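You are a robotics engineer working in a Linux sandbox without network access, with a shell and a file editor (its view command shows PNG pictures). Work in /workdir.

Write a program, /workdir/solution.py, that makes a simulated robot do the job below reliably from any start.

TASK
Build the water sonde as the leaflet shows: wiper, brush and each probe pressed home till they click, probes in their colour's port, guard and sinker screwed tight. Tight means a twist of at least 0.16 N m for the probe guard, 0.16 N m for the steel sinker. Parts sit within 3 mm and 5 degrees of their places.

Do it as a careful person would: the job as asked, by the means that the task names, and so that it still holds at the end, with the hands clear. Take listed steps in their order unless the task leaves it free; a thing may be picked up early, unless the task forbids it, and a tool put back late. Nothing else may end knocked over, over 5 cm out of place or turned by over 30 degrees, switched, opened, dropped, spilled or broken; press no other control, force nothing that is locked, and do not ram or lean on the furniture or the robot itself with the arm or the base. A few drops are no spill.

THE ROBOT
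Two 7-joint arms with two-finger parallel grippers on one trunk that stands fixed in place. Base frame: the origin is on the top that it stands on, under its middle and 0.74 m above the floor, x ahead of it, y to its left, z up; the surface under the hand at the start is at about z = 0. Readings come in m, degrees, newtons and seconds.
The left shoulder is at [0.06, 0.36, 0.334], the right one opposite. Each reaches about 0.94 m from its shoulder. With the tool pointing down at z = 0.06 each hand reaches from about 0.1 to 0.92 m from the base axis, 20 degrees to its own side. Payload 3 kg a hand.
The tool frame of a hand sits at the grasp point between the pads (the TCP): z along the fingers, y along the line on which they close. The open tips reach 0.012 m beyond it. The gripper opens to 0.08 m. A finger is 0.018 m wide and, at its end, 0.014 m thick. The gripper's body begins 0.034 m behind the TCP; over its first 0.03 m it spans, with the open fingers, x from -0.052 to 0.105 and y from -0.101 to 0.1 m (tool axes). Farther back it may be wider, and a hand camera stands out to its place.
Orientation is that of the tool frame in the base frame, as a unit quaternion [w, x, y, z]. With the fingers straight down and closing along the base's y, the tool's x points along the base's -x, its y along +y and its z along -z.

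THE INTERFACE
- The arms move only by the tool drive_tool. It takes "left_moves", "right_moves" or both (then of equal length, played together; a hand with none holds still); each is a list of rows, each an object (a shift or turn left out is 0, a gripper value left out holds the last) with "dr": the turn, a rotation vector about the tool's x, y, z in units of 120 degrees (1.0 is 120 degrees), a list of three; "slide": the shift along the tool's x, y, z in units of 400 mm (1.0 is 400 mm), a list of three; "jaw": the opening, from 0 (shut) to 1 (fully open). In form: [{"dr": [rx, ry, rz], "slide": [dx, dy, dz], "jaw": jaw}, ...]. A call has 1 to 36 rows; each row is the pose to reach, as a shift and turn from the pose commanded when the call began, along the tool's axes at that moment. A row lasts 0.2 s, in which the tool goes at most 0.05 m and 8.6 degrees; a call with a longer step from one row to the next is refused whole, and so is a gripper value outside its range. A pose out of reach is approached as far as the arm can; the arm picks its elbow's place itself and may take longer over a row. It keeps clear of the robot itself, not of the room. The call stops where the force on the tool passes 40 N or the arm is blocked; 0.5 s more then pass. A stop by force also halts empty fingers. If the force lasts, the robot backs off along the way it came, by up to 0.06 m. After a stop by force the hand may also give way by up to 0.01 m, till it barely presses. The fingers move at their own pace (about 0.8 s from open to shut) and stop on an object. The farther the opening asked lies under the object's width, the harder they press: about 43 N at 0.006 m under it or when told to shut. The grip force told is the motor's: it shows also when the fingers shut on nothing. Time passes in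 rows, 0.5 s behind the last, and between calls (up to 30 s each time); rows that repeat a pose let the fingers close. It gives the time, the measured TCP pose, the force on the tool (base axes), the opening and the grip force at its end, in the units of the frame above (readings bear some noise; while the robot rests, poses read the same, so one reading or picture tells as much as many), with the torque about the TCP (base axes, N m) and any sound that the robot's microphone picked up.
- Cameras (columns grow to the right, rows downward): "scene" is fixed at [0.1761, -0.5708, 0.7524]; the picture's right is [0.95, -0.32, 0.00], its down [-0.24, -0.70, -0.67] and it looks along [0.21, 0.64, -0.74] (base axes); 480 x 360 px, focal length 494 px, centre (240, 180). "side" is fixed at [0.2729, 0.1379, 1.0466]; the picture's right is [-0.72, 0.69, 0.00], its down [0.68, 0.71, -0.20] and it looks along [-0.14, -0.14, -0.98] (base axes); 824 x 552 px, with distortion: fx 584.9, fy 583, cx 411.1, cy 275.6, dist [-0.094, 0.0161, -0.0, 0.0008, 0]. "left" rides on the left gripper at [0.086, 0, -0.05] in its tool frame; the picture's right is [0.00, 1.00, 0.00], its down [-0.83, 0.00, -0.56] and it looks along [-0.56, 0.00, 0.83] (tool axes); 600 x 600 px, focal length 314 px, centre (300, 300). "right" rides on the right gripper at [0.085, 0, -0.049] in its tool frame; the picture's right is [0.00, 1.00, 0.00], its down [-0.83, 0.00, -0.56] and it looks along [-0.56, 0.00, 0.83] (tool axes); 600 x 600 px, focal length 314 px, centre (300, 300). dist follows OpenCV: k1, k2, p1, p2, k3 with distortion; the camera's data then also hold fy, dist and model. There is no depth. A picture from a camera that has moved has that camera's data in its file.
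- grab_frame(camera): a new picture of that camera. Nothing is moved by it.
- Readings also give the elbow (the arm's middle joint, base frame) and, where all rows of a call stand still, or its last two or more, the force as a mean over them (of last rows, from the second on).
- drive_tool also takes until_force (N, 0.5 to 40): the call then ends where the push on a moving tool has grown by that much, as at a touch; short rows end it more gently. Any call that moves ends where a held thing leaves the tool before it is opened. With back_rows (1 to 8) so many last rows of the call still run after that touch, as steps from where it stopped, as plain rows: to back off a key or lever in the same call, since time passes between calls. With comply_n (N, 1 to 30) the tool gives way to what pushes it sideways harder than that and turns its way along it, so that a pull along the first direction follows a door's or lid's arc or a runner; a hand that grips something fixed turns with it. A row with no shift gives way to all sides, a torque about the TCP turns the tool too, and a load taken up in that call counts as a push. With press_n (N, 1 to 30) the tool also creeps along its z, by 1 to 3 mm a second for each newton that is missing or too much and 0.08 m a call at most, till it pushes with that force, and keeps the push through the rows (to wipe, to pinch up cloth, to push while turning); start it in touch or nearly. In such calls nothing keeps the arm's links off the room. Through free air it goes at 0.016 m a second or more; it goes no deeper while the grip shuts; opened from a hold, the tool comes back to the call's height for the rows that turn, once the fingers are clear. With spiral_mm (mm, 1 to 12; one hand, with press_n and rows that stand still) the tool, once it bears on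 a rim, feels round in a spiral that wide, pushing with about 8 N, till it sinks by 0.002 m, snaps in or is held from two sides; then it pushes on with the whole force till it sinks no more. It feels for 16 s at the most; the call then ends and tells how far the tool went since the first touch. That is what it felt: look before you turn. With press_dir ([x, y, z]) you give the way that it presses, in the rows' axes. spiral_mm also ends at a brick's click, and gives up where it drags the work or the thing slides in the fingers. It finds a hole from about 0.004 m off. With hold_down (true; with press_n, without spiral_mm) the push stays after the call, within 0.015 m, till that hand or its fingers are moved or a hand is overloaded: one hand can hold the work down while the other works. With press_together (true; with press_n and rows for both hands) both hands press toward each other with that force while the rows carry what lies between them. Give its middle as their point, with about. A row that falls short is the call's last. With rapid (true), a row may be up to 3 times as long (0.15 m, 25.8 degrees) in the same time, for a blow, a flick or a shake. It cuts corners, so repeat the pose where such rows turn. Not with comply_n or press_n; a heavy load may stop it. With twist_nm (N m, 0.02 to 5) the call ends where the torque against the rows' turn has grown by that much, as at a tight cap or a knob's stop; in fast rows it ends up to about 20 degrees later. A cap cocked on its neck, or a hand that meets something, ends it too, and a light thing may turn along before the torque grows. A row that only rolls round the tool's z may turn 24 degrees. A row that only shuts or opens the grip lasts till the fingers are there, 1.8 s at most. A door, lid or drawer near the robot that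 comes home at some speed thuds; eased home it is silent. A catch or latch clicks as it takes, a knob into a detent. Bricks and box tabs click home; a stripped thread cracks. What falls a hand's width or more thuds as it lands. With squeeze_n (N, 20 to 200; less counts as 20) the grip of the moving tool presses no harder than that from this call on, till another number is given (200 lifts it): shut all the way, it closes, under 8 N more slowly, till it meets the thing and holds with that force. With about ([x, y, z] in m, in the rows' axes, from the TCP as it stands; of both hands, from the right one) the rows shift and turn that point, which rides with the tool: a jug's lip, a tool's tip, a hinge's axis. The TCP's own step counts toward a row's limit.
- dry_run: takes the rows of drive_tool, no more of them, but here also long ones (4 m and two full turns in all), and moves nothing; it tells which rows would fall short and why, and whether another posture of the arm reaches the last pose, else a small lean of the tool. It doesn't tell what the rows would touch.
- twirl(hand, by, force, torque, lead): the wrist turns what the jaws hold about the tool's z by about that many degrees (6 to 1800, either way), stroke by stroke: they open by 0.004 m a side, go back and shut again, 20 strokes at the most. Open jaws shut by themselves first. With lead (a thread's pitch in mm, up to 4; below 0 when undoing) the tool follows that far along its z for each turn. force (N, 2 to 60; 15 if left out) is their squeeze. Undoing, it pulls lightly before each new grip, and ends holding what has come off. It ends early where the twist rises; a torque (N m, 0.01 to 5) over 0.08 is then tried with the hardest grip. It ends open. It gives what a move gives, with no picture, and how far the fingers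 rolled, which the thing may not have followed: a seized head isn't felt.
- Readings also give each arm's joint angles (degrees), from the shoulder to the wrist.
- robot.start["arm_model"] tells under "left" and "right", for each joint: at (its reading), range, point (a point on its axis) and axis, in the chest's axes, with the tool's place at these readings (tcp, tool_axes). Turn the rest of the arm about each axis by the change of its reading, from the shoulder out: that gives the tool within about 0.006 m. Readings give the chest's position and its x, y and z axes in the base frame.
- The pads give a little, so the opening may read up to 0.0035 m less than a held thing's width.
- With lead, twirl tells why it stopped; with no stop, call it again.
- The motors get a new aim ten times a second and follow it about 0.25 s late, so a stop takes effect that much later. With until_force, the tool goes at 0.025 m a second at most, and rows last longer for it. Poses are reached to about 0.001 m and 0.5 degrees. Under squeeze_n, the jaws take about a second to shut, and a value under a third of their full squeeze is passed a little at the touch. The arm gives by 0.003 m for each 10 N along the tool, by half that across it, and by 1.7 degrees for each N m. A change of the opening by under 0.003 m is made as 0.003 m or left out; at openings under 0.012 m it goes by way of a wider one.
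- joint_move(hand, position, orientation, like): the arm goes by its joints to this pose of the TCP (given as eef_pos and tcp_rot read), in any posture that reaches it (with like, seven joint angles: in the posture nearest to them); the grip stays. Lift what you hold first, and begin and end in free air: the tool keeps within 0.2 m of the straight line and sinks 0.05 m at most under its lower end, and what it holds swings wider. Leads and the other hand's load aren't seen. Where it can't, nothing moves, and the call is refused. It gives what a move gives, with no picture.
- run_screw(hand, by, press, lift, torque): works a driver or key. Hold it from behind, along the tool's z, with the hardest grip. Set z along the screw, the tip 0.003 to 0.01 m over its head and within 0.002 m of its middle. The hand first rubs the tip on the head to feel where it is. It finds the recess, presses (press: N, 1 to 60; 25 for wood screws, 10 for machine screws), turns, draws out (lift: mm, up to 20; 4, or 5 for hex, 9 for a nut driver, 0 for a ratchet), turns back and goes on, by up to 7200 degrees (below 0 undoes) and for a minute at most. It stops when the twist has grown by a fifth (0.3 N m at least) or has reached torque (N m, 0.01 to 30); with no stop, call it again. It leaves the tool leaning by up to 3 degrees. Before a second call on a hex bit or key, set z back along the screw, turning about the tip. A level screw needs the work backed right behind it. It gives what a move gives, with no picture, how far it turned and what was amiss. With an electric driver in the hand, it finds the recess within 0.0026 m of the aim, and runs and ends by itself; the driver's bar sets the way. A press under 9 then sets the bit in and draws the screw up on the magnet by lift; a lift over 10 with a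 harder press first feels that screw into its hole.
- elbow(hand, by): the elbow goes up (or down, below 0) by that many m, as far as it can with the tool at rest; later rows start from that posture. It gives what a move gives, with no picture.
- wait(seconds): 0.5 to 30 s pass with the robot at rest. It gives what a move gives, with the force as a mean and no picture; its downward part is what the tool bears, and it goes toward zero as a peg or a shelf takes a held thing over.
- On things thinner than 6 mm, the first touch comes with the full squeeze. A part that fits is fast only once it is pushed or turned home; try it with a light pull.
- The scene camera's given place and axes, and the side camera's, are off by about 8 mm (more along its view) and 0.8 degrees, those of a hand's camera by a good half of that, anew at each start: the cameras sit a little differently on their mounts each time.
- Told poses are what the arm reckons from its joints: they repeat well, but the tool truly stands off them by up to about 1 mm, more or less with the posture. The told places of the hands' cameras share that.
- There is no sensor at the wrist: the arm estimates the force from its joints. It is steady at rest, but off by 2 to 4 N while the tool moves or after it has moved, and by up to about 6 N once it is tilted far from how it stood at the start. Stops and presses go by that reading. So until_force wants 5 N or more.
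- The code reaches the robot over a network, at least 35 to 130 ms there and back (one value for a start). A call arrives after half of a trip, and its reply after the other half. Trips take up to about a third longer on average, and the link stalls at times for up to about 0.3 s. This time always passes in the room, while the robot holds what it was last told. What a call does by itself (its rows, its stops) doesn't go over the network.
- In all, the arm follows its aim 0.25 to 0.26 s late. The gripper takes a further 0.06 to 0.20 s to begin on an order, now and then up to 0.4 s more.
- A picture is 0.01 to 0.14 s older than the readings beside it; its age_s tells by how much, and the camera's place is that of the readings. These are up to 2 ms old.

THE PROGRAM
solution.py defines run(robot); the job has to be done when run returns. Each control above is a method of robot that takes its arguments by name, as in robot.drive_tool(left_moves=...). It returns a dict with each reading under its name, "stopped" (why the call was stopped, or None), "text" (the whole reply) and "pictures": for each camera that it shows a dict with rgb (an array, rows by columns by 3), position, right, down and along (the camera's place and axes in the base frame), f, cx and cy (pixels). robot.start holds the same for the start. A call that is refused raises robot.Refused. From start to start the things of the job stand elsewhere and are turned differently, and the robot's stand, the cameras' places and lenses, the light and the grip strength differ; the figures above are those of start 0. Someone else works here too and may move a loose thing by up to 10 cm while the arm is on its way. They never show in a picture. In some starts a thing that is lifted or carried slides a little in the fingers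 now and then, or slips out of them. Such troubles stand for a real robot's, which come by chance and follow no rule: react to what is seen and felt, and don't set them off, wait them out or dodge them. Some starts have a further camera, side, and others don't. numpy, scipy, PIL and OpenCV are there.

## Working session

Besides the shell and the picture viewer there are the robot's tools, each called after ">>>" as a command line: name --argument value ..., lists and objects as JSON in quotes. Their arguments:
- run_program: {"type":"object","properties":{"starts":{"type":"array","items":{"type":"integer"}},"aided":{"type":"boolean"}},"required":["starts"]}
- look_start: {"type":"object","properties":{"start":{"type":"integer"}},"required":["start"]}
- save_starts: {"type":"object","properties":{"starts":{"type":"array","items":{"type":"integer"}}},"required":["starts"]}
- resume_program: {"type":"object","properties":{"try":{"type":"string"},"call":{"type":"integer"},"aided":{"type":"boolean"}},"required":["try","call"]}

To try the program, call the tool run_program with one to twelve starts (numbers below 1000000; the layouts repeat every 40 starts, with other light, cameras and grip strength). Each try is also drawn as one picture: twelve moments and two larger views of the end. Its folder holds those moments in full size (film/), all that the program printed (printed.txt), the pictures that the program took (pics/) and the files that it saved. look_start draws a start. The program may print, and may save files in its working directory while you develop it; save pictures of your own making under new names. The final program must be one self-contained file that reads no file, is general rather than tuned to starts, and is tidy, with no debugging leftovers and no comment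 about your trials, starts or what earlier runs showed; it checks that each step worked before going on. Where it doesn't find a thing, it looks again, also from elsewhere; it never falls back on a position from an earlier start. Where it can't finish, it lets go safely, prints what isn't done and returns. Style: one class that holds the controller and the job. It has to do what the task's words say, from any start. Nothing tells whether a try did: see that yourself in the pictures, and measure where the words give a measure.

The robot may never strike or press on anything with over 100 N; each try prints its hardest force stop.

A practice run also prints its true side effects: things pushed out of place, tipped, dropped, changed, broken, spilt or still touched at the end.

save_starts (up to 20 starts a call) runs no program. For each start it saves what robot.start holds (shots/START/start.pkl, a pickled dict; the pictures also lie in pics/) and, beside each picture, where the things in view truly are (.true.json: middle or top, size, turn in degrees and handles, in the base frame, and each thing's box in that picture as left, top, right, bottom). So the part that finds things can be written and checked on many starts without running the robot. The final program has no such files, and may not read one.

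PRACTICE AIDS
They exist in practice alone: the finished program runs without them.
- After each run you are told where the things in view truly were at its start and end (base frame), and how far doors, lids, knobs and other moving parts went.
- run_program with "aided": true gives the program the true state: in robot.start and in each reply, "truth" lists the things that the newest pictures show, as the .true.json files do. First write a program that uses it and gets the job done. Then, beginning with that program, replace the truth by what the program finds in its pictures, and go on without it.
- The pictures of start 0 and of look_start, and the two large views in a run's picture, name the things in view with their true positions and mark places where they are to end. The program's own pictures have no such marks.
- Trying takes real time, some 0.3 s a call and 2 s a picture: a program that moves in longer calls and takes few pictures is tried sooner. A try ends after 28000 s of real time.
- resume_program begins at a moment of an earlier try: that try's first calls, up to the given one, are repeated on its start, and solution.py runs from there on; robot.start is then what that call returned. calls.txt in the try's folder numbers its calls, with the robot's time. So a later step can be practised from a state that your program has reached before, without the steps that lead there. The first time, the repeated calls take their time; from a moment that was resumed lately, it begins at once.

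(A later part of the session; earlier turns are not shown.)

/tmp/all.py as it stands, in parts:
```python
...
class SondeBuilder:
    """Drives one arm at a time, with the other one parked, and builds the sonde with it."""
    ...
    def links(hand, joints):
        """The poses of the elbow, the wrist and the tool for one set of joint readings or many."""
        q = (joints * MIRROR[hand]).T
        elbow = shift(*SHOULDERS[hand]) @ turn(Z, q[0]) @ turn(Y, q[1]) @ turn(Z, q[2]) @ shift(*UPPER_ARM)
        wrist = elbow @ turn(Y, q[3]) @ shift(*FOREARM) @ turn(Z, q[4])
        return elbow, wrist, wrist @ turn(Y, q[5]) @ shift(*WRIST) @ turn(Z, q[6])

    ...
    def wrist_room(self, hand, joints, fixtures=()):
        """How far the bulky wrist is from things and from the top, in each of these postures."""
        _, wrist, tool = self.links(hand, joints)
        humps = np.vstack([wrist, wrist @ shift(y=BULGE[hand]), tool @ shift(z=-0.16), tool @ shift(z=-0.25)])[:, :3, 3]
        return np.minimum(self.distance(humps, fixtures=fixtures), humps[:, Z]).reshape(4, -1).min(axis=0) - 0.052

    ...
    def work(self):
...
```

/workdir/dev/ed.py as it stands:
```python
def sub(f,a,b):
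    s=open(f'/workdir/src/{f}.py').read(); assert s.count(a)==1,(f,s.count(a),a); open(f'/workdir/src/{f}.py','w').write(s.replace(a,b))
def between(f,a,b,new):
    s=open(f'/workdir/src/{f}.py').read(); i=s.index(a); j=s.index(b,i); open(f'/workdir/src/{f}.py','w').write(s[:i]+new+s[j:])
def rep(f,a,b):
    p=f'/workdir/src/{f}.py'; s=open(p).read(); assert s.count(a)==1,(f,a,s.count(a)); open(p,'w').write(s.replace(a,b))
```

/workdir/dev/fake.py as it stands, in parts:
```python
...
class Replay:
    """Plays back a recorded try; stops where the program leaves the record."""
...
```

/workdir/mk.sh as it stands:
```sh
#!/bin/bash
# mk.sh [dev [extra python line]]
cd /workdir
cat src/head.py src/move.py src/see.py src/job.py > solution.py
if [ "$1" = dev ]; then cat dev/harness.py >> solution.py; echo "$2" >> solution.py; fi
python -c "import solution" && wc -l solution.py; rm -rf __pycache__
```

>>> run_program --starts '[366,367,369,374,380,382,383,384,389,397,399,403]' --aided true

```text
start 366: the program ran to its end; ended at 8 s after 4 calls; force stops 0; side effects: none; picture: runs/061_start366/film.png
truly, at the start (base frame, m): wiper motor middle [0.259, 0.1, 0.052], turned -110.0 degrees; acidity probe middle [0.323, 0.13, 0.047], turned -110.0 degrees; conductivity probe middle [0.293, 0.194, 0.047], turned -110.0 degrees; oxygen probe middle [0.306, 0.083, 0.047], turned -110.0 degrees; turbidity probe middle [0.276, 0.147, 0.047], turned -110.0 degrees; nitrate probe middle [0.34, 0.177, 0.047], turned -110.0 degrees; wiper brush middle [0.323, -0.185, 0.008], turned 162.0 degrees; probe guard middle [0.223, -0.332, 0.043], turned -3.0 degrees; steel sinker middle [0.135, -0.025, 0.011], turned 33.0 degrees; leaflet middle [0.527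, 0.017, 0.133], turned -99.0 degrees; bleed knob middle [0.34, 0.41, 0.01], turned -90.0 degrees; leaflet middle [0.554, 0.69, 0.133], turned -90.0 degrees; extraction cartridge middle [0.245, 0.391, 0.047], turned -90.0 degrees; extraction cartridge middle [0.245, 0.437, 0.047], turned -90.0 degrees; probe block middle [0.3, 0.138, 0.011], turned -110.0 degrees
truly, at the end (base frame, m): wiper motor middle [0.259, 0.1, 0.052], turned -110.0 degrees; acidity probe middle [0.323, 0.13, 0.047], turned -110.0 degrees; conductivity probe middle [0.293, 0.194, 0.047], turned -110.0 degrees; oxygen probe middle [0.306, 0.083, 0.047], turned -110.0 degrees; turbidity probe middle [0.276, 0.147, 0.047], turned -110.0 degrees; nitrate probe middle [0.34, 0.177, 0.047], turned -110.0 degrees; wiper brush middle [0.323, -0.185, 0.008], turned 162.0 degrees; probe guard middle [0.223, -0.332, 0.043], turned -3.0 degrees; steel sinker middle [0.135, -0.025, 0.011], turned 33.0 degrees; extraction cartridge middle [0.245, 0.391, 0.047], turned -90.0 degrees; probe block middle [0.3, 0.138, 0.011], turned -110.0 degrees; flow valve middle [0.195, 0.391, 0.025], turned -90.0 degrees; extraction cartridge middle [0.245, 0.437, 0.047], turned -90.0 degrees
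^^
  File "solution.py", line 1004, in survey
    own = [self.look_from(pointing((ahead, y, 0.43), 0, -10)) for y in SURVEY[hand]]
           ~~~~~~~~~~~~~~^^^^^^^^^^^^^^^^^^^^^^^^^^^^^^^^^^^^
  File "solution.py", line 859, in look_from
    self.travel(tool, FULL_OPENING)
    ~~~~~~~~~~~^^^^^^^^^^^^^^^^^^^^
  File "solution.py", line 475, in travel
    if self.wrist_room(self.hand, self.posture_near(lowest, self.read("joint angles"))) > 0.008:
       ~~~~~~~~~~~~~~~^^^^^^^^^^^^^^^^^^^^^^^^^^^^^^^^^^^^^^^^^^^^^^^^^^^^^^^^^^^^^^^^^
  File "solution.py", line 295, in wrist_room
    humps = np.vstack([wrist, wrist @ shift(y=BULGE[hand]), tool @ shift(z=-0.16), tool @ shift(z=-0.25)])[:, :3, 3]
            ~~~~~~~~~~~~~~~~~~~~~~~~~~~~~~~~~~~~~~~~~~~~~~~~~~~~~~~~~~~~~~~~~~~~~~~~~~~~~~~~~~~~~~~~~~~~~~^^^^^^^^^^
IndexError: too many indices for array: array is 2-dimensional, but 3 were indexed

time 7.6

start 367: the program ran to its end; ended at 6 s after 4 calls; force stops 0; side effects: none; picture: runs/061_start367/film.png
truly, at the start (base frame, m): wiper motor middle [0.171, -0.014, 0.052], turned -67.0 degrees; acidity probe middle [0.198, 0.051, 0.047], turned -67.0 degrees; conductivity probe middle [0.133, 0.078, 0.047], turned -67.0 degrees; oxygen probe middle [0.217, 0.005, 0.047], turned -67.0 degrees; turbidity probe middle [0.152, 0.032, 0.047], turned -67.0 degrees; nitrate probe middle [0.179, 0.097, 0.047], turned -67.0 degrees; wiper brush middle [0.333, 0.088, 0.008], turned 81.0 degrees; probe guard middle [0.413, -0.393, 0.043], turned -99.0 degrees; steel sinker middle [0.199, -0.17, 0.011], turned 120.0 degrees; leaflet middle [0.577, -0.067, 0.133], turned -85.0 degrees; extraction cartridge middle [0.295, 0.341, 0.047], turned -90.0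 degrees; bleed knob middle [0.39, 0.36, 0.01], turned -90.0 degrees; extraction cartridge middle [0.295, 0.387, 0.047], turned -90.0 degrees
truly, at the end (base frame, m): wiper motor middle [0.171, -0.014, 0.052], turned -67.0 degrees; acidity probe middle [0.198, 0.051, 0.047], turned -67.0 degrees; conductivity probe middle [0.133, 0.078, 0.047], turned -67.0 degrees; oxygen probe middle [0.217, 0.005, 0.047], turned -67.0 degrees; turbidity probe middle [0.152, 0.032, 0.047], turned -67.0 degrees; nitrate probe middle [0.179, 0.097, 0.047], turned -67.0 degrees; wiper brush middle [0.333, 0.088, 0.008], turned 81.0 degrees; probe guard middle [0.413, -0.393, 0.043], turned -99.0 degrees; steel sinker middle [0.199, -0.17, 0.011], turned 120.0 degrees; extraction cartridge middle [0.295, 0.341, 0.047], turned -90.0 degrees; flow valve middle [0.245, 0.341, 0.025], turned -90.0 degrees; extraction cartridge middle [0.295, 0.387, 0.047], turned -90.0 degrees; flow valve middle [0.245, 0.387, 0.025], turned -90.0 degrees; extraction cartridge middle [0.295, 0.433, 0.047], turned -90.0 degrees
^^
  File "solution.py", line 1004, in survey
    own = [self.look_from(pointing((ahead, y, 0.43), 0, -10)) for y in SURVEY[hand]]
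           ~~~~~~~~~~~~~~^^^^^^^^^^^^^^^^^^^^^^^^^^^^^^^^^^^^
  File "solution.py", line 859, in look_from
    self.travel(tool, FULL_OPENING)
    ~~~~~~~~~~~^^^^^^^^^^^^^^^^^^^^
  File "solution.py", line 475, in travel
    if self.wrist_room(self.hand, self.posture_near(lowest, self.read("joint angles"))) > 0.008:
       ~~~~~~~~~~~~~~~^^^^^^^^^^^^^^^^^^^^^^^^^^^^^^^^^^^^^^^^^^^^^^^^^^^^^^^^^^^^^^^^^
  File "solution.py", line 295, in wrist_room
    humps = np.vstack([wrist, wrist @ shift(y=BULGE[hand]), tool @ shift(z=-0.16), tool @ shift(z=-0.25)])[:, :3, 3]
            ~~~~~~~~~~~~~~~~~~~~~~~~~~~~~~~~~~~~~~~~~~~~~~~~~~~~~~~~~~~~~~~~~~~~~~~~~~~~~~~~~~~~~~~~~~~~~~^^^^^^^^^^
IndexError: too many indices for array: array is 2-dimensional, but 3 were indexed

time 6.3

start 369: the program ran to its end; ended at 7 s after 4 calls; force stops 0; side effects: none; picture: runs/061_start369/film.png
truly, at the start (base frame, m): wiper motor middle [0.269, -0.404, 0.052], turned -74.0 degrees; acidity probe middle [0.303, -0.342, 0.047], turned -74.0 degrees; conductivity probe middle [0.241, -0.308, 0.047], turned -74.0 degrees; oxygen probe middle [0.317, -0.39, 0.047], turned -74.0 degrees; turbidity probe middle [0.255, -0.356, 0.047], turned -74.0 degrees; nitrate probe middle [0.289, -0.294, 0.047], turned -74.0 degrees; wiper brush middle [0.383, -0.382, 0.008], turned -70.0 degrees; probe guard middle [0.403, -0.688, 0.043], turned -82.0 degrees; steel sinker middle [0.248, -0.694, 0.011], turned 115.0 degrees; leaflet middle [0.604, -0.55, 0.133], turned -90.0 degrees; vacuum gauge middle [0.4, 0.0, 0.017], turned -90.0 degrees; leaflet middle [0.604, 0.19, 0.133], turned -90.0 degrees; bleed knob middle [0.39, -0.09, 0.01], turned -90.0 degrees; probe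 block middle [0.279, -0.349, 0.011], turned -74.0 degrees; extraction cartridge middle [0.295, -0.063, 0.047], turned -90.0 degrees; extraction cartridge middle [0.295, -0.017, 0.047], turned -90.0 degrees
truly, at the end (base frame, m): wiper motor middle [0.269, -0.404, 0.052], turned -74.0 degrees; acidity probe middle [0.303, -0.342, 0.047], turned -74.0 degrees; conductivity probe middle [0.241, -0.308, 0.047], turned -74.0 degrees; oxygen probe middle [0.317, -0.39, 0.047], turned -74.0 degrees; turbidity probe middle [0.255, -0.356, 0.047], turned -74.0 degrees; nitrate probe middle [0.289, -0.294, 0.047], turned -74.0 degrees; wiper brush middle [0.383, -0.382, 0.008], turned -70.0 degrees; probe guard middle [0.403, -0.688, 0.043], turned -82.0 degrees; steel sinker middle [0.248, -0.694, 0.011], turned 115.0 degrees; extraction cartridge middle [0.295, 0.029, 0.047], turned -90.0 degrees; flow valve middle [0.245, 0.029, 0.025], turned -90.0 degrees; leaflet middle [0.604, -0.55, 0.133], turned -90.0 degrees
^^
  File "solution.py", line 1004, in survey
    own = [self.look_from(pointing((ahead, y, 0.43), 0, -10)) for y in SURVEY[hand]]
           ~~~~~~~~~~~~~~^^^^^^^^^^^^^^^^^^^^^^^^^^^^^^^^^^^^
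  File "solution.py", line 859, in look_from
    self.travel(tool, FULL_OPENING)
    ~~~~~~~~~~~^^^^^^^^^^^^^^^^^^^^
  File "solution.py", line 475, in travel
    if self.wrist_room(self.hand, self.posture_near(lowest, self.read("joint angles"))) > 0.008:
       ~~~~~~~~~~~~~~~^^^^^^^^^^^^^^^^^^^^^^^^^^^^^^^^^^^^^^^^^^^^^^^^^^^^^^^^^^^^^^^^^
  File "solution.py", line 295, in wrist_room
    humps = np.vstack([wrist, wrist @ shift(y=BULGE[hand]), tool @ shift(z=-0.16), tool @ shift(z=-0.25)])[:, :3, 3]
            ~~~~~~~~~~~~~~~~~~~~~~~~~~~~~~~~~~~~~~~~~~~~~~~~~~~~~~~~~~~~~~~~~~~~~~~~~~~~~~~~~~~~~~~~~~~~~~^^^^^^^^^^
IndexError: too many indices for array: array is 2-dimensional, but 3 were indexed

time 6.7

start 374: the program ran to its end; ended at 7 s after 4 calls; force stops 0; side effects: none; picture: runs/061_start374/film.png
truly, at the start (base frame, m): wiper motor middle [0.301, -0.401, 0.052], turned -100.0 degrees; acidity probe middle [0.359, -0.361, 0.047], turned -100.0 degrees; conductivity probe middle [0.319, -0.303, 0.047], turned -100.0 degrees; oxygen probe middle [0.35, -0.41, 0.047], turned -100.0 degrees; turbidity probe middle [0.31, -0.352, 0.047], turned -100.0 degrees; nitrate probe middle [0.368, -0.312, 0.047], turned -100.0 degrees; wiper brush middle [0.433, -0.386, 0.008], turned 67.0 degrees; probe guard middle [0.231, -0.67, 0.043], turned 52.0 degrees; steel sinker middle [0.413, -0.667, 0.011], turned -64.0 degrees; leaflet middle [0.604, 0.19, 0.133], turned -90.0 degrees; leaflet middle [0.605, -0.519, 0.133], turned -91.0 degrees; vacuum gauge middle [0.4, 0.0, 0.017], turned -90.0 degrees; bleed knob middle [0.39, -0.09, 0.01], turned -90.0 degrees; extraction cartridge middle [0.295, -0.017, 0.047], turned -90.0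 degrees; extraction cartridge middle [0.295, -0.063, 0.047], turned -90.0 degrees; extraction cartridge middle [0.295, 0.029, 0.047], turned -90.0 degrees
truly, at the end (base frame, m): wiper motor middle [0.301, -0.401, 0.052], turned -100.0 degrees; acidity probe middle [0.359, -0.361, 0.047], turned -100.0 degrees; conductivity probe middle [0.319, -0.303, 0.047], turned -100.0 degrees; oxygen probe middle [0.35, -0.41, 0.047], turned -100.0 degrees; turbidity probe middle [0.31, -0.352, 0.047], turned -100.0 degrees; nitrate probe middle [0.368, -0.312, 0.047], turned -100.0 degrees; wiper brush middle [0.433, -0.386, 0.008], turned 67.0 degrees; probe guard middle [0.231, -0.67, 0.043], turned 52.0 degrees; steel sinker middle [0.413, -0.667, 0.011], turned -64.0 degrees; extraction cartridge middle [0.295, 0.029, 0.047], turned -90.0 degrees; flow valve middle [0.245, 0.029, 0.025], turned -90.0 degrees
^^
  File "solution.py", line 1004, in survey
    own = [self.look_from(pointing((ahead, y, 0.43), 0, -10)) for y in SURVEY[hand]]
           ~~~~~~~~~~~~~~^^^^^^^^^^^^^^^^^^^^^^^^^^^^^^^^^^^^
  File "solution.py", line 859, in look_from
    self.travel(tool, FULL_OPENING)
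    ~~~~~~~~~~~^^^^^^^^^^^^^^^^^^^^
  File "solution.py", line 475, in travel
    if self.wrist_room(self.hand, self.posture_near(lowest, self.read("joint angles"))) > 0.008:
       ~~~~~~~~~~~~~~~^^^^^^^^^^^^^^^^^^^^^^^^^^^^^^^^^^^^^^^^^^^^^^^^^^^^^^^^^^^^^^^^^
  File "solution.py", line 295, in wrist_room
    humps = np.vstack([wrist, wrist @ shift(y=BULGE[hand]), tool @ shift(z=-0.16), tool @ shift(z=-0.25)])[:, :3, 3]
            ~~~~~~~~~~~~~~~~~~~~~~~~~~~~~~~~~~~~~~~~~~~~~~~~~~~~~~~~~~~~~~~~~~~~~~~~~~~~~~~~~~~~~~~~~~~~~~^^^^^^^^^^
IndexError: too many indices for array: array is 2-dimensional, but 3 were indexed

time 6.7

start 380: the program ran to its end; ended at 7 s after 4 calls; force stops 0; side effects: none; picture: runs/061_start380/film.png
truly, at the start (base frame, m): wiper motor middle [0.241, 0.125, 0.052], turned -126.0 degrees; acidity probe middle [0.311, 0.137, 0.047], turned -126.0 degrees; conductivity probe middle [0.3, 0.206, 0.047], turned -126.0 degrees; oxygen probe middle [0.282, 0.096, 0.047], turned -126.0 degrees; turbidity probe middle [0.271, 0.166, 0.047], turned -126.0 degrees; nitrate probe middle [0.34, 0.177, 0.047], turned -126.0 degrees; wiper brush middle [0.397, -0.261, 0.008], turned -26.0 degrees; probe guard middle [0.571, -0.336, 0.043], turned 142.0 degrees; steel sinker middle [0.292, -0.229, 0.011], turned 87.0 degrees; leaflet middle [0.561, 0.007, 0.133], turned -83.0 degrees; bleed knob middle [0.39, 0.36, 0.01], turned -90.0 degrees; vacuum gauge middle [0.4, 0.45, 0.017], turned -90.0 degrees; extraction cartridge middle [0.295, 0.341, 0.047], turned -90.0 degrees; probe block middle [0.291, 0.151, 0.011], turned -126.0 degrees
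truly, at the end (base frame, m): wiper motor middle [0.241, 0.125, 0.052], turned -126.0 degrees; acidity probe middle [0.311, 0.137, 0.047], turned -126.0 degrees; conductivity probe middle [0.3, 0.206, 0.047], turned -126.0 degrees; oxygen probe middle [0.282, 0.096, 0.047], turned -126.0 degrees; turbidity probe middle [0.271, 0.166, 0.047], turned -126.0 degrees; nitrate probe middle [0.34, 0.177, 0.047], turned -126.0 degrees; wiper brush middle [0.397, -0.261, 0.008], turned -26.0 degrees; probe guard middle [0.571, -0.336, 0.043], turned 142.0 degrees; steel sinker middle [0.292, -0.229, 0.011], turned 87.0 degrees; extraction cartridge middle [0.295, 0.341, 0.047], turned -90.0 degrees; flow valve middle [0.245, 0.341, 0.025], turned -90.0 degrees; extraction cartridge middle [0.295, 0.387, 0.047], turned -90.0 degrees; probe block middle [0.291, 0.151, 0.011], turned -126.0 degrees; flow valve middle [0.245, 0.387, 0.025], turned -90.0 degrees; extraction cartridge middle [0.295, 0.433, 0.047], turned -90.0 degrees
^^
  File "solution.py", line 1004, in survey
    own = [self.look_from(pointing((ahead, y, 0.43), 0, -10)) for y in SURVEY[hand]]
           ~~~~~~~~~~~~~~^^^^^^^^^^^^^^^^^^^^^^^^^^^^^^^^^^^^
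  File "solution.py", line 859, in look_from
    self.travel(tool, FULL_OPENING)
    ~~~~~~~~~~~^^^^^^^^^^^^^^^^^^^^
  File "solution.py", line 475, in travel
    if self.wrist_room(self.hand, self.posture_near(lowest, self.read("joint angles"))) > 0.008:
       ~~~~~~~~~~~~~~~^^^^^^^^^^^^^^^^^^^^^^^^^^^^^^^^^^^^^^^^^^^^^^^^^^^^^^^^^^^^^^^^^
  File "solution.py", line 295, in wrist_room
    humps = np.vstack([wrist, wrist @ shift(y=BULGE[hand]), tool @ shift(z=-0.16), tool @ shift(z=-0.25)])[:, :3, 3]
            ~~~~~~~~~~~~~~~~~~~~~~~~~~~~~~~~~~~~~~~~~~~~~~~~~~~~~~~~~~~~~~~~~~~~~~~~~~~~~~~~~~~~~~~~~~~~~~^^^^^^^^^^
IndexError: too many indices for array: array is 2-dimensional, but 3 were indexed

time 7.2

start 382: the program ran to its end; ended at 7 s after 4 calls; force stops 0; side effects: none; picture: runs/061_start382/film.png
truly, at the start (base frame, m): wiper motor middle [0.377, 0.077, 0.052], turned -93.0 degrees; acidity probe middle [0.429, 0.124, 0.047], turned -93.0 degrees; conductivity probe middle [0.382, 0.177, 0.047], turned -93.0 degrees; oxygen probe middle [0.426, 0.074, 0.047], turned -93.0 degrees; turbidity probe middle [0.379, 0.127, 0.047], turned -93.0 degrees; nitrate probe middle [0.432, 0.174, 0.047], turned -93.0 degrees; wiper brush middle [0.208, -0.013, 0.008], turned 107.0 degrees; probe guard middle [0.394, -0.123, 0.043], turned -1.0 degrees; steel sinker middle [0.231, -0.128, 0.011], turned 1.0 degrees; leaflet middle [0.604, -0.038, 0.133], turned -91.0 degrees; bleed knob middle [0.39, 0.46, 0.01], turned -90.0 degrees; probe block middle [0.404, 0.126, 0.011], turned -93.0 degrees; extraction cartridge middle [0.295, 0.441, 0.047], turned -90.0 degrees; vacuum gauge middle [0.4, 0.55, 0.017], turned -90.0 degrees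; extraction cartridge middle [0.295, 0.487, 0.047], turned -90.0 degrees; extraction cartridge middle [0.295, 0.533, 0.047], turned -90.0 degrees
truly, at the end (base frame, m): wiper motor middle [0.377, 0.077, 0.052], turned -93.0 degrees; acidity probe middle [0.429, 0.124, 0.047], turned -93.0 degrees; conductivity probe middle [0.382, 0.177, 0.047], turned -93.0 degrees; oxygen probe middle [0.426, 0.074, 0.047], turned -93.0 degrees; turbidity probe middle [0.379, 0.127, 0.047], turned -93.0 degrees; nitrate probe middle [0.432, 0.174, 0.047], turned -93.0 degrees; wiper brush middle [0.208, -0.013, 0.008], turned 107.0 degrees; probe guard middle [0.394, -0.123, 0.043], turned -1.0 degrees; steel sinker middle [0.231, -0.128, 0.011], turned 1.0 degrees; extraction cartridge middle [0.295, 0.441, 0.047], turned -90.0 degrees; probe block middle [0.404, 0.126, 0.011], turned -93.0 degrees
^^
  File "solution.py", line 1004, in survey
    own = [self.look_from(pointing((ahead, y, 0.43), 0, -10)) for y in SURVEY[hand]]
           ~~~~~~~~~~~~~~^^^^^^^^^^^^^^^^^^^^^^^^^^^^^^^^^^^^
  File "solution.py", line 859, in look_from
    self.travel(tool, FULL_OPENING)
    ~~~~~~~~~~~^^^^^^^^^^^^^^^^^^^^
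  File "solution.py", line 475, in travel
    if self.wrist_room(self.hand, self.posture_near(lowest, self.read("joint angles"))) > 0.008:
       ~~~~~~~~~~~~~~~^^^^^^^^^^^^^^^^^^^^^^^^^^^^^^^^^^^^^^^^^^^^^^^^^^^^^^^^^^^^^^^^^
  File "solution.py", line 295, in wrist_room
    humps = np.vstack([wrist, wrist @ shift(y=BULGE[hand]), tool @ shift(z=-0.16), tool @ shift(z=-0.25)])[:, :3, 3]
            ~~~~~~~~~~~~~~~~~~~~~~~~~~~~~~~~~~~~~~~~~~~~~~~~~~~~~~~~~~~~~~~~~~~~~~~~~~~~~~~~~~~~~~~~~~~~~~^^^^^^^^^^
IndexError: too many indices for array: array is 2-dimensional, but 3 were indexed

time 7.0

start 383: the program ran to its end; ended at 7 s after 4 calls; force stops 0; side effects: none; picture: runs/061_start383/film.png
truly, at the start (base frame, m): wiper motor middle [0.252, 0.1, 0.052], turned -69.0 degrees; acidity probe middle [0.281, 0.164, 0.047], turned -69.0 degrees; conductivity probe middle [0.216, 0.193, 0.047], turned -69.0 degrees; oxygen probe middle [0.298, 0.117, 0.047], turned -69.0 degrees; turbidity probe middle [0.234, 0.146, 0.047], turned -69.0 degrees; nitrate probe middle [0.263, 0.211, 0.047], turned -69.0 degrees; wiper brush middle [0.352, -0.053, 0.008], turned 61.0 degrees; probe guard middle [0.111, -0.169, 0.043], turned 135.0 degrees; steel sinker middle [0.361, -0.181, 0.011], turned 40.0 degrees; leaflet middle [0.549, 0.018, 0.133], turned -92.0 degrees; probe block middle [0.257, 0.155, 0.011], turned -69.0 degrees; bleed knob middle [0.34, 0.41, 0.01], turned -90.0 degrees; extraction cartridge middle [0.245, 0.391, 0.047], turned -90.0 degrees; extraction cartridge middle [0.245, 0.437, 0.047], turned -90.0 degrees; vacuum gauge middle [0.35, 0.5, 0.017], turned -90.0 degrees
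truly, at the end (base frame, m): wiper motor middle [0.252, 0.1, 0.052], turned -69.0 degrees; acidity probe middle [0.281, 0.164, 0.047], turned -69.0 degrees; conductivity probe middle [0.216, 0.193, 0.047], turned -69.0 degrees; oxygen probe middle [0.298, 0.117, 0.047], turned -69.0 degrees; turbidity probe middle [0.234, 0.146, 0.047], turned -69.0 degrees; nitrate probe middle [0.263, 0.211, 0.047], turned -69.0 degrees; wiper brush middle [0.352, -0.053, 0.008], turned 61.0 degrees; probe guard middle [0.111, -0.169, 0.043], turned 135.0 degrees; steel sinker middle [0.361, -0.181, 0.011], turned 40.0 degrees; extraction cartridge middle [0.245, 0.391, 0.047], turned -90.0 degrees; probe block middle [0.257, 0.155, 0.011], turned -69.0 degrees; flow valve middle [0.195, 0.391, 0.025], turned -90.0 degrees; extraction cartridge middle [0.245, 0.437, 0.047], turned -90.0 degrees
^^
  File "solution.py", line 1004, in survey
    own = [self.look_from(pointing((ahead, y, 0.43), 0, -10)) for y in SURVEY[hand]]
           ~~~~~~~~~~~~~~^^^^^^^^^^^^^^^^^^^^^^^^^^^^^^^^^^^^
  File "solution.py", line 859, in look_from
    self.travel(tool, FULL_OPENING)
    ~~~~~~~~~~~^^^^^^^^^^^^^^^^^^^^
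  File "solution.py", line 475, in travel
    if self.wrist_room(self.hand, self.posture_near(lowest, self.read("joint angles"))) > 0.008:
       ~~~~~~~~~~~~~~~^^^^^^^^^^^^^^^^^^^^^^^^^^^^^^^^^^^^^^^^^^^^^^^^^^^^^^^^^^^^^^^^^
  File "solution.py", line 295, in wrist_room
    humps = np.vstack([wrist, wrist @ shift(y=BULGE[hand]), tool @ shift(z=-0.16), tool @ shift(z=-0.25)])[:, :3, 3]
            ~~~~~~~~~~~~~~~~~~~~~~~~~~~~~~~~~~~~~~~~~~~~~~~~~~~~~~~~~~~~~~~~~~~~~~~~~~~~~~~~~~~~~~~~~~~~~~^^^^^^^^^^
IndexError: too many indices for array: array is 2-dimensional, but 3 were indexed

time 6.6

start 384: the program ran to its end; ended at 7 s after 4 calls; force stops 0; side effects: none; picture: runs/061_start384/film.png
truly, at the start (base frame, m): wiper motor middle [0.305, 0.205, 0.052], turned -81.0 degrees; acidity probe middle [0.346, 0.263, 0.047], turned -81.0 degrees; conductivity probe middle [0.289, 0.304, 0.047], turned -81.0 degrees; oxygen probe middle [0.355, 0.213, 0.047], turned -81.0 degrees; turbidity probe middle [0.297, 0.255, 0.047], turned -81.0 degrees; nitrate probe middle [0.338, 0.312, 0.047], turned -81.0 degrees; wiper brush middle [0.52, -0.253, 0.008], turned 133.0 degrees; probe guard middle [0.193, 0.096, 0.043], turned 92.0 degrees; steel sinker middle [0.31, -0.096, 0.011], turned 133.0 degrees; leaflet middle [0.548, 0.103, 0.133], turned -104.0 degrees; probe block middle [0.322, 0.259, 0.011], turned -81.0 degrees; extraction cartridge middle [0.295, 0.441, 0.047], turned -90.0 degrees; bleed knob middle [0.39, 0.46, 0.01], turned -90.0 degrees; extraction cartridge middle [0.295, 0.487, 0.047], turned -90.0 degrees; flow valve middle [0.245, 0.441, 0.025], turned -90.0 degrees; extraction cartridge middle [0.295, 0.533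, 0.047], turned -90.0 degrees
truly, at the end (base frame, m): wiper motor middle [0.305, 0.205, 0.052], turned -81.0 degrees; acidity probe middle [0.346, 0.263, 0.047], turned -81.0 degrees; conductivity probe middle [0.289, 0.304, 0.047], turned -81.0 degrees; oxygen probe middle [0.355, 0.213, 0.047], turned -81.0 degrees; turbidity probe middle [0.297, 0.255, 0.047], turned -81.0 degrees; nitrate probe middle [0.338, 0.312, 0.047], turned -81.0 degrees; wiper brush middle [0.52, -0.253, 0.008], turned 133.0 degrees; probe guard middle [0.193, 0.096, 0.043], turned 92.0 degrees; steel sinker middle [0.31, -0.096, 0.011], turned 133.0 degrees; probe block middle [0.322, 0.259, 0.011], turned -81.0 degrees; extraction cartridge middle [0.295, 0.441, 0.047], turned -90.0 degrees
^^
  File "solution.py", line 1004, in survey
    own = [self.look_from(pointing((ahead, y, 0.43), 0, -10)) for y in SURVEY[hand]]
           ~~~~~~~~~~~~~~^^^^^^^^^^^^^^^^^^^^^^^^^^^^^^^^^^^^
  File "solution.py", line 859, in look_from
    self.travel(tool, FULL_OPENING)
    ~~~~~~~~~~~^^^^^^^^^^^^^^^^^^^^
  File "solution.py", line 475, in travel
    if self.wrist_room(self.hand, self.posture_near(lowest, self.read("joint angles"))) > 0.008:
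       ~~~~~~~~~~~~~~~^^^^^^^^^^^^^^^^^^^^^^^^^^^^^^^^^^^^^^^^^^^^^^^^^^^^^^^^^^^^^^^^^
  File "solution.py", line 295, in wrist_room
    humps = np.vstack([wrist, wrist @ shift(y=BULGE[hand]), tool @ shift(z=-0.16), tool @ shift(z=-0.25)])[:, :3, 3]
            ~~~~~~~~~~~~~~~~~~~~~~~~~~~~~~~~~~~~~~~~~~~~~~~~~~~~~~~~~~~~~~~~~~~~~~~~~~~~~~~~~~~~~~~~~~~~~~^^^^^^^^^^
IndexError: too many indices for array: array is 2-dimensional, but 3 were indexed

time 6.6

start 389: the program ran to its end; ended at 7 s after 4 calls; force stops 0; side effects: none; picture: runs/061_start389/film.png
truly, at the start (base frame, m): wiper motor middle [0.223, 0.043, 0.052], turned -122.0 degrees; acidity probe middle [0.292, 0.06, 0.047], turned -122.0 degrees; conductivity probe middle [0.275, 0.129, 0.047], turned -122.0 degrees; oxygen probe middle [0.265, 0.017, 0.047], turned -122.0 degrees; turbidity probe middle [0.249, 0.086, 0.047], turned -122.0 degrees; nitrate probe middle [0.318, 0.102, 0.047], turned -122.0 degrees; wiper brush middle [0.395, -0.026, 0.008], turned -74.0 degrees; probe guard middle [0.296, -0.352, 0.043], turned -57.0 degrees; steel sinker middle [0.127, -0.088, 0.011], turned -85.0 degrees; leaflet middle [0.523, -0.043, 0.133], turned -90.0 degrees; bleed knob middle [0.39, 0.36, 0.01], turned -90.0 degrees; extraction cartridge middle [0.295, 0.341, 0.047], turned -90.0 degrees; vacuum gauge middle [0.4, 0.45, 0.017], turned -90.0 degrees
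truly, at the end (base frame, m): wiper motor middle [0.223, 0.043, 0.052], turned -122.0 degrees; acidity probe middle [0.292, 0.06, 0.047], turned -122.0 degrees; conductivity probe middle [0.275, 0.129, 0.047], turned -122.0 degrees; oxygen probe middle [0.265, 0.017, 0.047], turned -122.0 degrees; turbidity probe middle [0.249, 0.086, 0.047], turned -122.0 degrees; nitrate probe middle [0.318, 0.102, 0.047], turned -122.0 degrees; wiper brush middle [0.395, -0.026, 0.008], turned -74.0 degrees; probe guard middle [0.296, -0.352, 0.043], turned -57.0 degrees; steel sinker middle [0.127, -0.088, 0.011], turned -85.0 degrees; extraction cartridge middle [0.295, 0.341, 0.047], turned -90.0 degrees; flow valve middle [0.245, 0.341, 0.025], turned -90.0 degrees; extraction cartridge middle [0.295, 0.387, 0.047], turned -90.0 degrees; flow valve middle [0.245, 0.387, 0.025], turned -90.0 degrees; extraction cartridge middle [0.295, 0.433, 0.047], turned -90.0 degrees; probe block middle [0.27, 0.073, 0.011], turned -122.0 degrees
^^
  File "solution.py", line 1004, in survey
    own = [self.look_from(pointing((ahead, y, 0.43), 0, -10)) for y in SURVEY[hand]]
           ~~~~~~~~~~~~~~^^^^^^^^^^^^^^^^^^^^^^^^^^^^^^^^^^^^
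  File "solution.py", line 859, in look_from
    self.travel(tool, FULL_OPENING)
    ~~~~~~~~~~~^^^^^^^^^^^^^^^^^^^^
  File "solution.py", line 475, in travel
    if self.wrist_room(self.hand, self.posture_near(lowest, self.read("joint angles"))) > 0.008:
       ~~~~~~~~~~~~~~~^^^^^^^^^^^^^^^^^^^^^^^^^^^^^^^^^^^^^^^^^^^^^^^^^^^^^^^^^^^^^^^^^
  File "solution.py", line 295, in wrist_room
    humps = np.vstack([wrist, wrist @ shift(y=BULGE[hand]), tool @ shift(z=-0.16), tool @ shift(z=-0.25)])[:, :3, 3]
            ~~~~~~~~~~~~~~~~~~~~~~~~~~~~~~~~~~~~~~~~~~~~~~~~~~~~~~~~~~~~~~~~~~~~~~~~~~~~~~~~~~~~~~~~~~~~~~^^^^^^^^^^
IndexError: too many indices for array: array is 2-dimensional, but 3 were indexed

time 6.8

start 397: the program ran to its end; ended at 6 s after 4 calls; force stops 0; side effects: none; picture: runs/061_start397/film.png
truly, at the start (base frame, m): wiper motor middle [0.279, 0.132, 0.052], turned -117.0 degrees; acidity probe middle [0.346, 0.154, 0.047], turned -117.0 degrees; conductivity probe middle [0.324, 0.221, 0.047], turned -117.0 degrees; oxygen probe middle [0.324, 0.11, 0.047], turned -117.0 degrees; turbidity probe middle [0.302, 0.177, 0.047], turned -117.0 degrees; nitrate probe middle [0.369, 0.199, 0.047], turned -117.0 degrees; wiper brush middle [0.391, -0.09, 0.008], turned 144.0 degrees; probe guard middle [0.203, -0.124, 0.043], turned 144.0 degrees; steel sinker middle [0.322, -0.217, 0.011], turned -80.0 degrees; leaflet middle [0.579, 0.009, 0.133], turned -86.0 degrees; probe block middle [0.324, 0.166, 0.011], turned -117.0 degrees; extraction cartridge middle [0.295, 0.441, 0.047], turned -90.0 degrees; bleed knob middle [0.39, 0.46, 0.01], turned -90.0 degrees; extraction cartridge middle [0.295, 0.487, 0.047],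 turned -90.0 degrees; flow valve middle [0.245, 0.441, 0.025], turned -90.0 degrees
truly, at the end (base frame, m): wiper motor middle [0.279, 0.132, 0.052], turned -117.0 degrees; acidity probe middle [0.346, 0.154, 0.047], turned -117.0 degrees; conductivity probe middle [0.324, 0.221, 0.047], turned -117.0 degrees; oxygen probe middle [0.324, 0.11, 0.047], turned -117.0 degrees; turbidity probe middle [0.302, 0.177, 0.047], turned -117.0 degrees; nitrate probe middle [0.369, 0.199, 0.047], turned -117.0 degrees; wiper brush middle [0.391, -0.09, 0.008], turned 144.0 degrees; probe guard middle [0.203, -0.124, 0.043], turned 144.0 degrees; steel sinker middle [0.322, -0.217, 0.011], turned -80.0 degrees; probe block middle [0.324, 0.166, 0.011], turned -117.0 degrees; extraction cartridge middle [0.295, 0.441, 0.047], turned -90.0 degrees
^^
  File "solution.py", line 1004, in survey
    own = [self.look_from(pointing((ahead, y, 0.43), 0, -10)) for y in SURVEY[hand]]
           ~~~~~~~~~~~~~~^^^^^^^^^^^^^^^^^^^^^^^^^^^^^^^^^^^^
  File "solution.py", line 859, in look_from
    self.travel(tool, FULL_OPENING)
    ~~~~~~~~~~~^^^^^^^^^^^^^^^^^^^^
  File "solution.py", line 475, in travel
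    if self.wrist_room(self.hand, self.posture_near(lowest, self.read("joint angles"))) > 0.008:
       ~~~~~~~~~~~~~~~^^^^^^^^^^^^^^^^^^^^^^^^^^^^^^^^^^^^^^^^^^^^^^^^^^^^^^^^^^^^^^^^^
  File "solution.py", line 295, in wrist_room
    humps = np.vstack([wrist, wrist @ shift(y=BULGE[hand]), tool @ shift(z=-0.16), tool @ shift(z=-0.25)])[:, :3, 3]
            ~~~~~~~~~~~~~~~~~~~~~~~~~~~~~~~~~~~~~~~~~~~~~~~~~~~~~~~~~~~~~~~~~~~~~~~~~~~~~~~~~~~~~~~~~~~~~~^^^^^^^^^^
IndexError: too many indices for array: array is 2-dimensional, but 3 were indexed

time 5.8

start 399: the program ran to its end; ended at 7 s after 4 calls; force stops 0; side effects: none; picture: runs/061_start399/film.png
truly, at the start (base frame, m): wiper motor middle [0.163, 0.103, 0.052], turned -73.0 degrees; acidity probe middle [0.196, 0.165, 0.047], turned -73.0 degrees; conductivity probe middle [0.134, 0.198, 0.047], turned -73.0 degrees; oxygen probe middle [0.211, 0.117, 0.047], turned -73.0 degrees; turbidity probe middle [0.149, 0.151, 0.047], turned -73.0 degrees; nitrate probe middle [0.182, 0.213, 0.047], turned -73.0 degrees; wiper brush middle [0.394, 0.117, 0.008], turned -108.0 degrees; probe guard middle [0.264, -0.183, 0.043], turned 58.0 degrees; steel sinker middle [0.371, -0.345, 0.011], turned 135.0 degrees; leaflet middle [0.588, 0.025, 0.133], turned -92.0 degrees; extraction cartridge middle [0.295, 0.441, 0.047], turned -90.0 degrees; bleed knob middle [0.39, 0.46, 0.01], turned -90.0 degrees; extraction cartridge middle [0.295, 0.487, 0.047], turned -90.0 degrees; vacuum gauge middle [0.4, 0.55, 0.017], turned -90.0 degrees; flow valve middle [0.245, 0.441, 0.025], turned -90.0 degrees; extraction cartridge middle [0.295, 0.533, 0.047], turned -90.0 degrees
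truly, at the end (base frame, m): wiper motor middle [0.163, 0.103, 0.052], turned -73.0 degrees; acidity probe middle [0.196, 0.165, 0.047], turned -73.0 degrees; conductivity probe middle [0.134, 0.198, 0.047], turned -73.0 degrees; oxygen probe middle [0.211, 0.117, 0.047], turned -73.0 degrees; turbidity probe middle [0.149, 0.151, 0.047], turned -73.0 degrees; nitrate probe middle [0.182, 0.213, 0.047], turned -73.0 degrees; wiper brush middle [0.394, 0.117, 0.008], turned -108.0 degrees; probe guard middle [0.264, -0.183, 0.043], turned 58.0 degrees; steel sinker middle [0.371, -0.345, 0.011], turned 135.0 degrees; probe block middle [0.172, 0.158, 0.011], turned -73.0 degrees; extraction cartridge middle [0.295, 0.441, 0.047], turned -90.0 degrees
^^
  File "solution.py", line 1004, in survey
    own = [self.look_from(pointing((ahead, y, 0.43), 0, -10)) for y in SURVEY[hand]]
           ~~~~~~~~~~~~~~^^^^^^^^^^^^^^^^^^^^^^^^^^^^^^^^^^^^
  File "solution.py", line 859, in look_from
    self.travel(tool, FULL_OPENING)
    ~~~~~~~~~~~^^^^^^^^^^^^^^^^^^^^
  File "solution.py", line 475, in travel
    if self.wrist_room(self.hand, self.posture_near(lowest, self.read("joint angles"))) > 0.008:
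       ~~~~~~~~~~~~~~~^^^^^^^^^^^^^^^^^^^^^^^^^^^^^^^^^^^^^^^^^^^^^^^^^^^^^^^^^^^^^^^^^
  File "solution.py", line 295, in wrist_room
    humps = np.vstack([wrist, wrist @ shift(y=BULGE[hand]), tool @ shift(z=-0.16), tool @ shift(z=-0.25)])[:, :3, 3]
            ~~~~~~~~~~~~~~~~~~~~~~~~~~~~~~~~~~~~~~~~~~~~~~~~~~~~~~~~~~~~~~~~~~~~~~~~~~~~~~~~~~~~~~~~~~~~~~^^^^^^^^^^
IndexError: too many indices for array: array is 2-dimensional, but 3 were indexed

time 7.3

start 403: the program ran to its end; ended at 7 s after 4 calls; force stops 0; side effects: none; picture: runs/061_start403/film.png
truly, at the start (base frame, m): wiper motor middle [0.285, 0.105, 0.052], turned -56.0 degrees; acidity probe middle [0.298, 0.174, 0.047], turned -56.0 degrees; conductivity probe middle [0.229, 0.187, 0.047], turned -56.0 degrees; oxygen probe middle [0.327, 0.133, 0.047], turned -56.0 degrees; turbidity probe middle [0.257, 0.146, 0.047], turned -56.0 degrees; nitrate probe middle [0.27, 0.216, 0.047], turned -56.0 degrees; wiper brush middle [0.411, -0.022, 0.008], turned 171.0 degrees; probe guard middle [0.31, -0.117, 0.043], turned 71.0 degrees; steel sinker middle [0.418, -0.256, 0.011], turned -75.0 degrees; leaflet middle [0.605, -0.03, 0.133], turned -88.0 degrees; bleed knob middle [0.39, 0.46, 0.01], turned -90.0 degrees
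truly, at the end (base frame, m): wiper motor middle [0.285, 0.105, 0.052], turned -56.0 degrees; acidity probe middle [0.298, 0.174, 0.047], turned -56.0 degrees; conductivity probe middle [0.229, 0.187, 0.047], turned -56.0 degrees; oxygen probe middle [0.327, 0.133, 0.047], turned -56.0 degrees; turbidity probe middle [0.257, 0.146, 0.047], turned -56.0 degrees; nitrate probe middle [0.27, 0.216, 0.047], turned -56.0 degrees; wiper brush middle [0.411, -0.022, 0.008], turned 171.0 degrees; probe guard middle [0.31, -0.117, 0.043], turned 71.0 degrees; steel sinker middle [0.418, -0.256, 0.011], turned -75.0 degrees; probe block middle [0.278, 0.16, 0.011], turned -56.0 degrees; extraction cartridge middle [0.295, 0.441, 0.047], turned -90.0 degrees
^^
  File "solution.py", line 1004, in survey
    own = [self.look_from(pointing((ahead, y, 0.43), 0, -10)) for y in SURVEY[hand]]
           ~~~~~~~~~~~~~~^^^^^^^^^^^^^^^^^^^^^^^^^^^^^^^^^^^^
  File "solution.py", line 859, in look_from
    self.travel(tool, FULL_OPENING)
    ~~~~~~~~~~~^^^^^^^^^^^^^^^^^^^^
  File "solution.py", line 475, in travel
    if self.wrist_room(self.hand, self.posture_near(lowest, self.read("joint angles"))) > 0.008:
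       ~~~~~~~~~~~~~~~^^^^^^^^^^^^^^^^^^^^^^^^^^^^^^^^^^^^^^^^^^^^^^^^^^^^^^^^^^^^^^^^^
  File "solution.py", line 295, in wrist_room
    humps = np.vstack([wrist, wrist @ shift(y=BULGE[hand]), tool @ shift(z=-0.16), tool @ shift(z=-0.25)])[:, :3, 3]
            ~~~~~~~~~~~~~~~~~~~~~~~~~~~~~~~~~~~~~~~~~~~~~~~~~~~~~~~~~~~~~~~~~~~~~~~~~~~~~~~~~~~~~~~~~~~~~~^^^^^^^^^^
IndexError: too many indices for array: array is 2-dimensional, but 3 were indexed

time 7.0
```

```bash
cd /workdir && cat > /tmp/e3.py <<'E'
from ed import *
rep('move', '''        _, wrist, tool = self.links(hand, joints)
        humps''', '''        _, wrist, tool = self.links(hand, np.atleast_2d(joints))
        humps''')
E
/tmp/py /tmp/e3.py && cat > dev/replay.py <<'E'
# replay.py RUN : runs the present source against a recorded try, as far as its calls match
from fake import *
import os, io, contextlib, traceback
r = Replay(sys.argv[1]); b = SondeBuilder(r)
try: b.work()
except EOFError as e: print('left the record at call', e, 'of', len(r.rec), 'built', b.built)
E
time /tmp/py /workdir/dev/replay.py 060_start352
```

```text
The sonde is built.
real	0m50.781s
user	0m51.448s
sys	0m0.188s
```

```bash
cd /workdir && ./mk.sh dev
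```

```text
1637 solution.py
```

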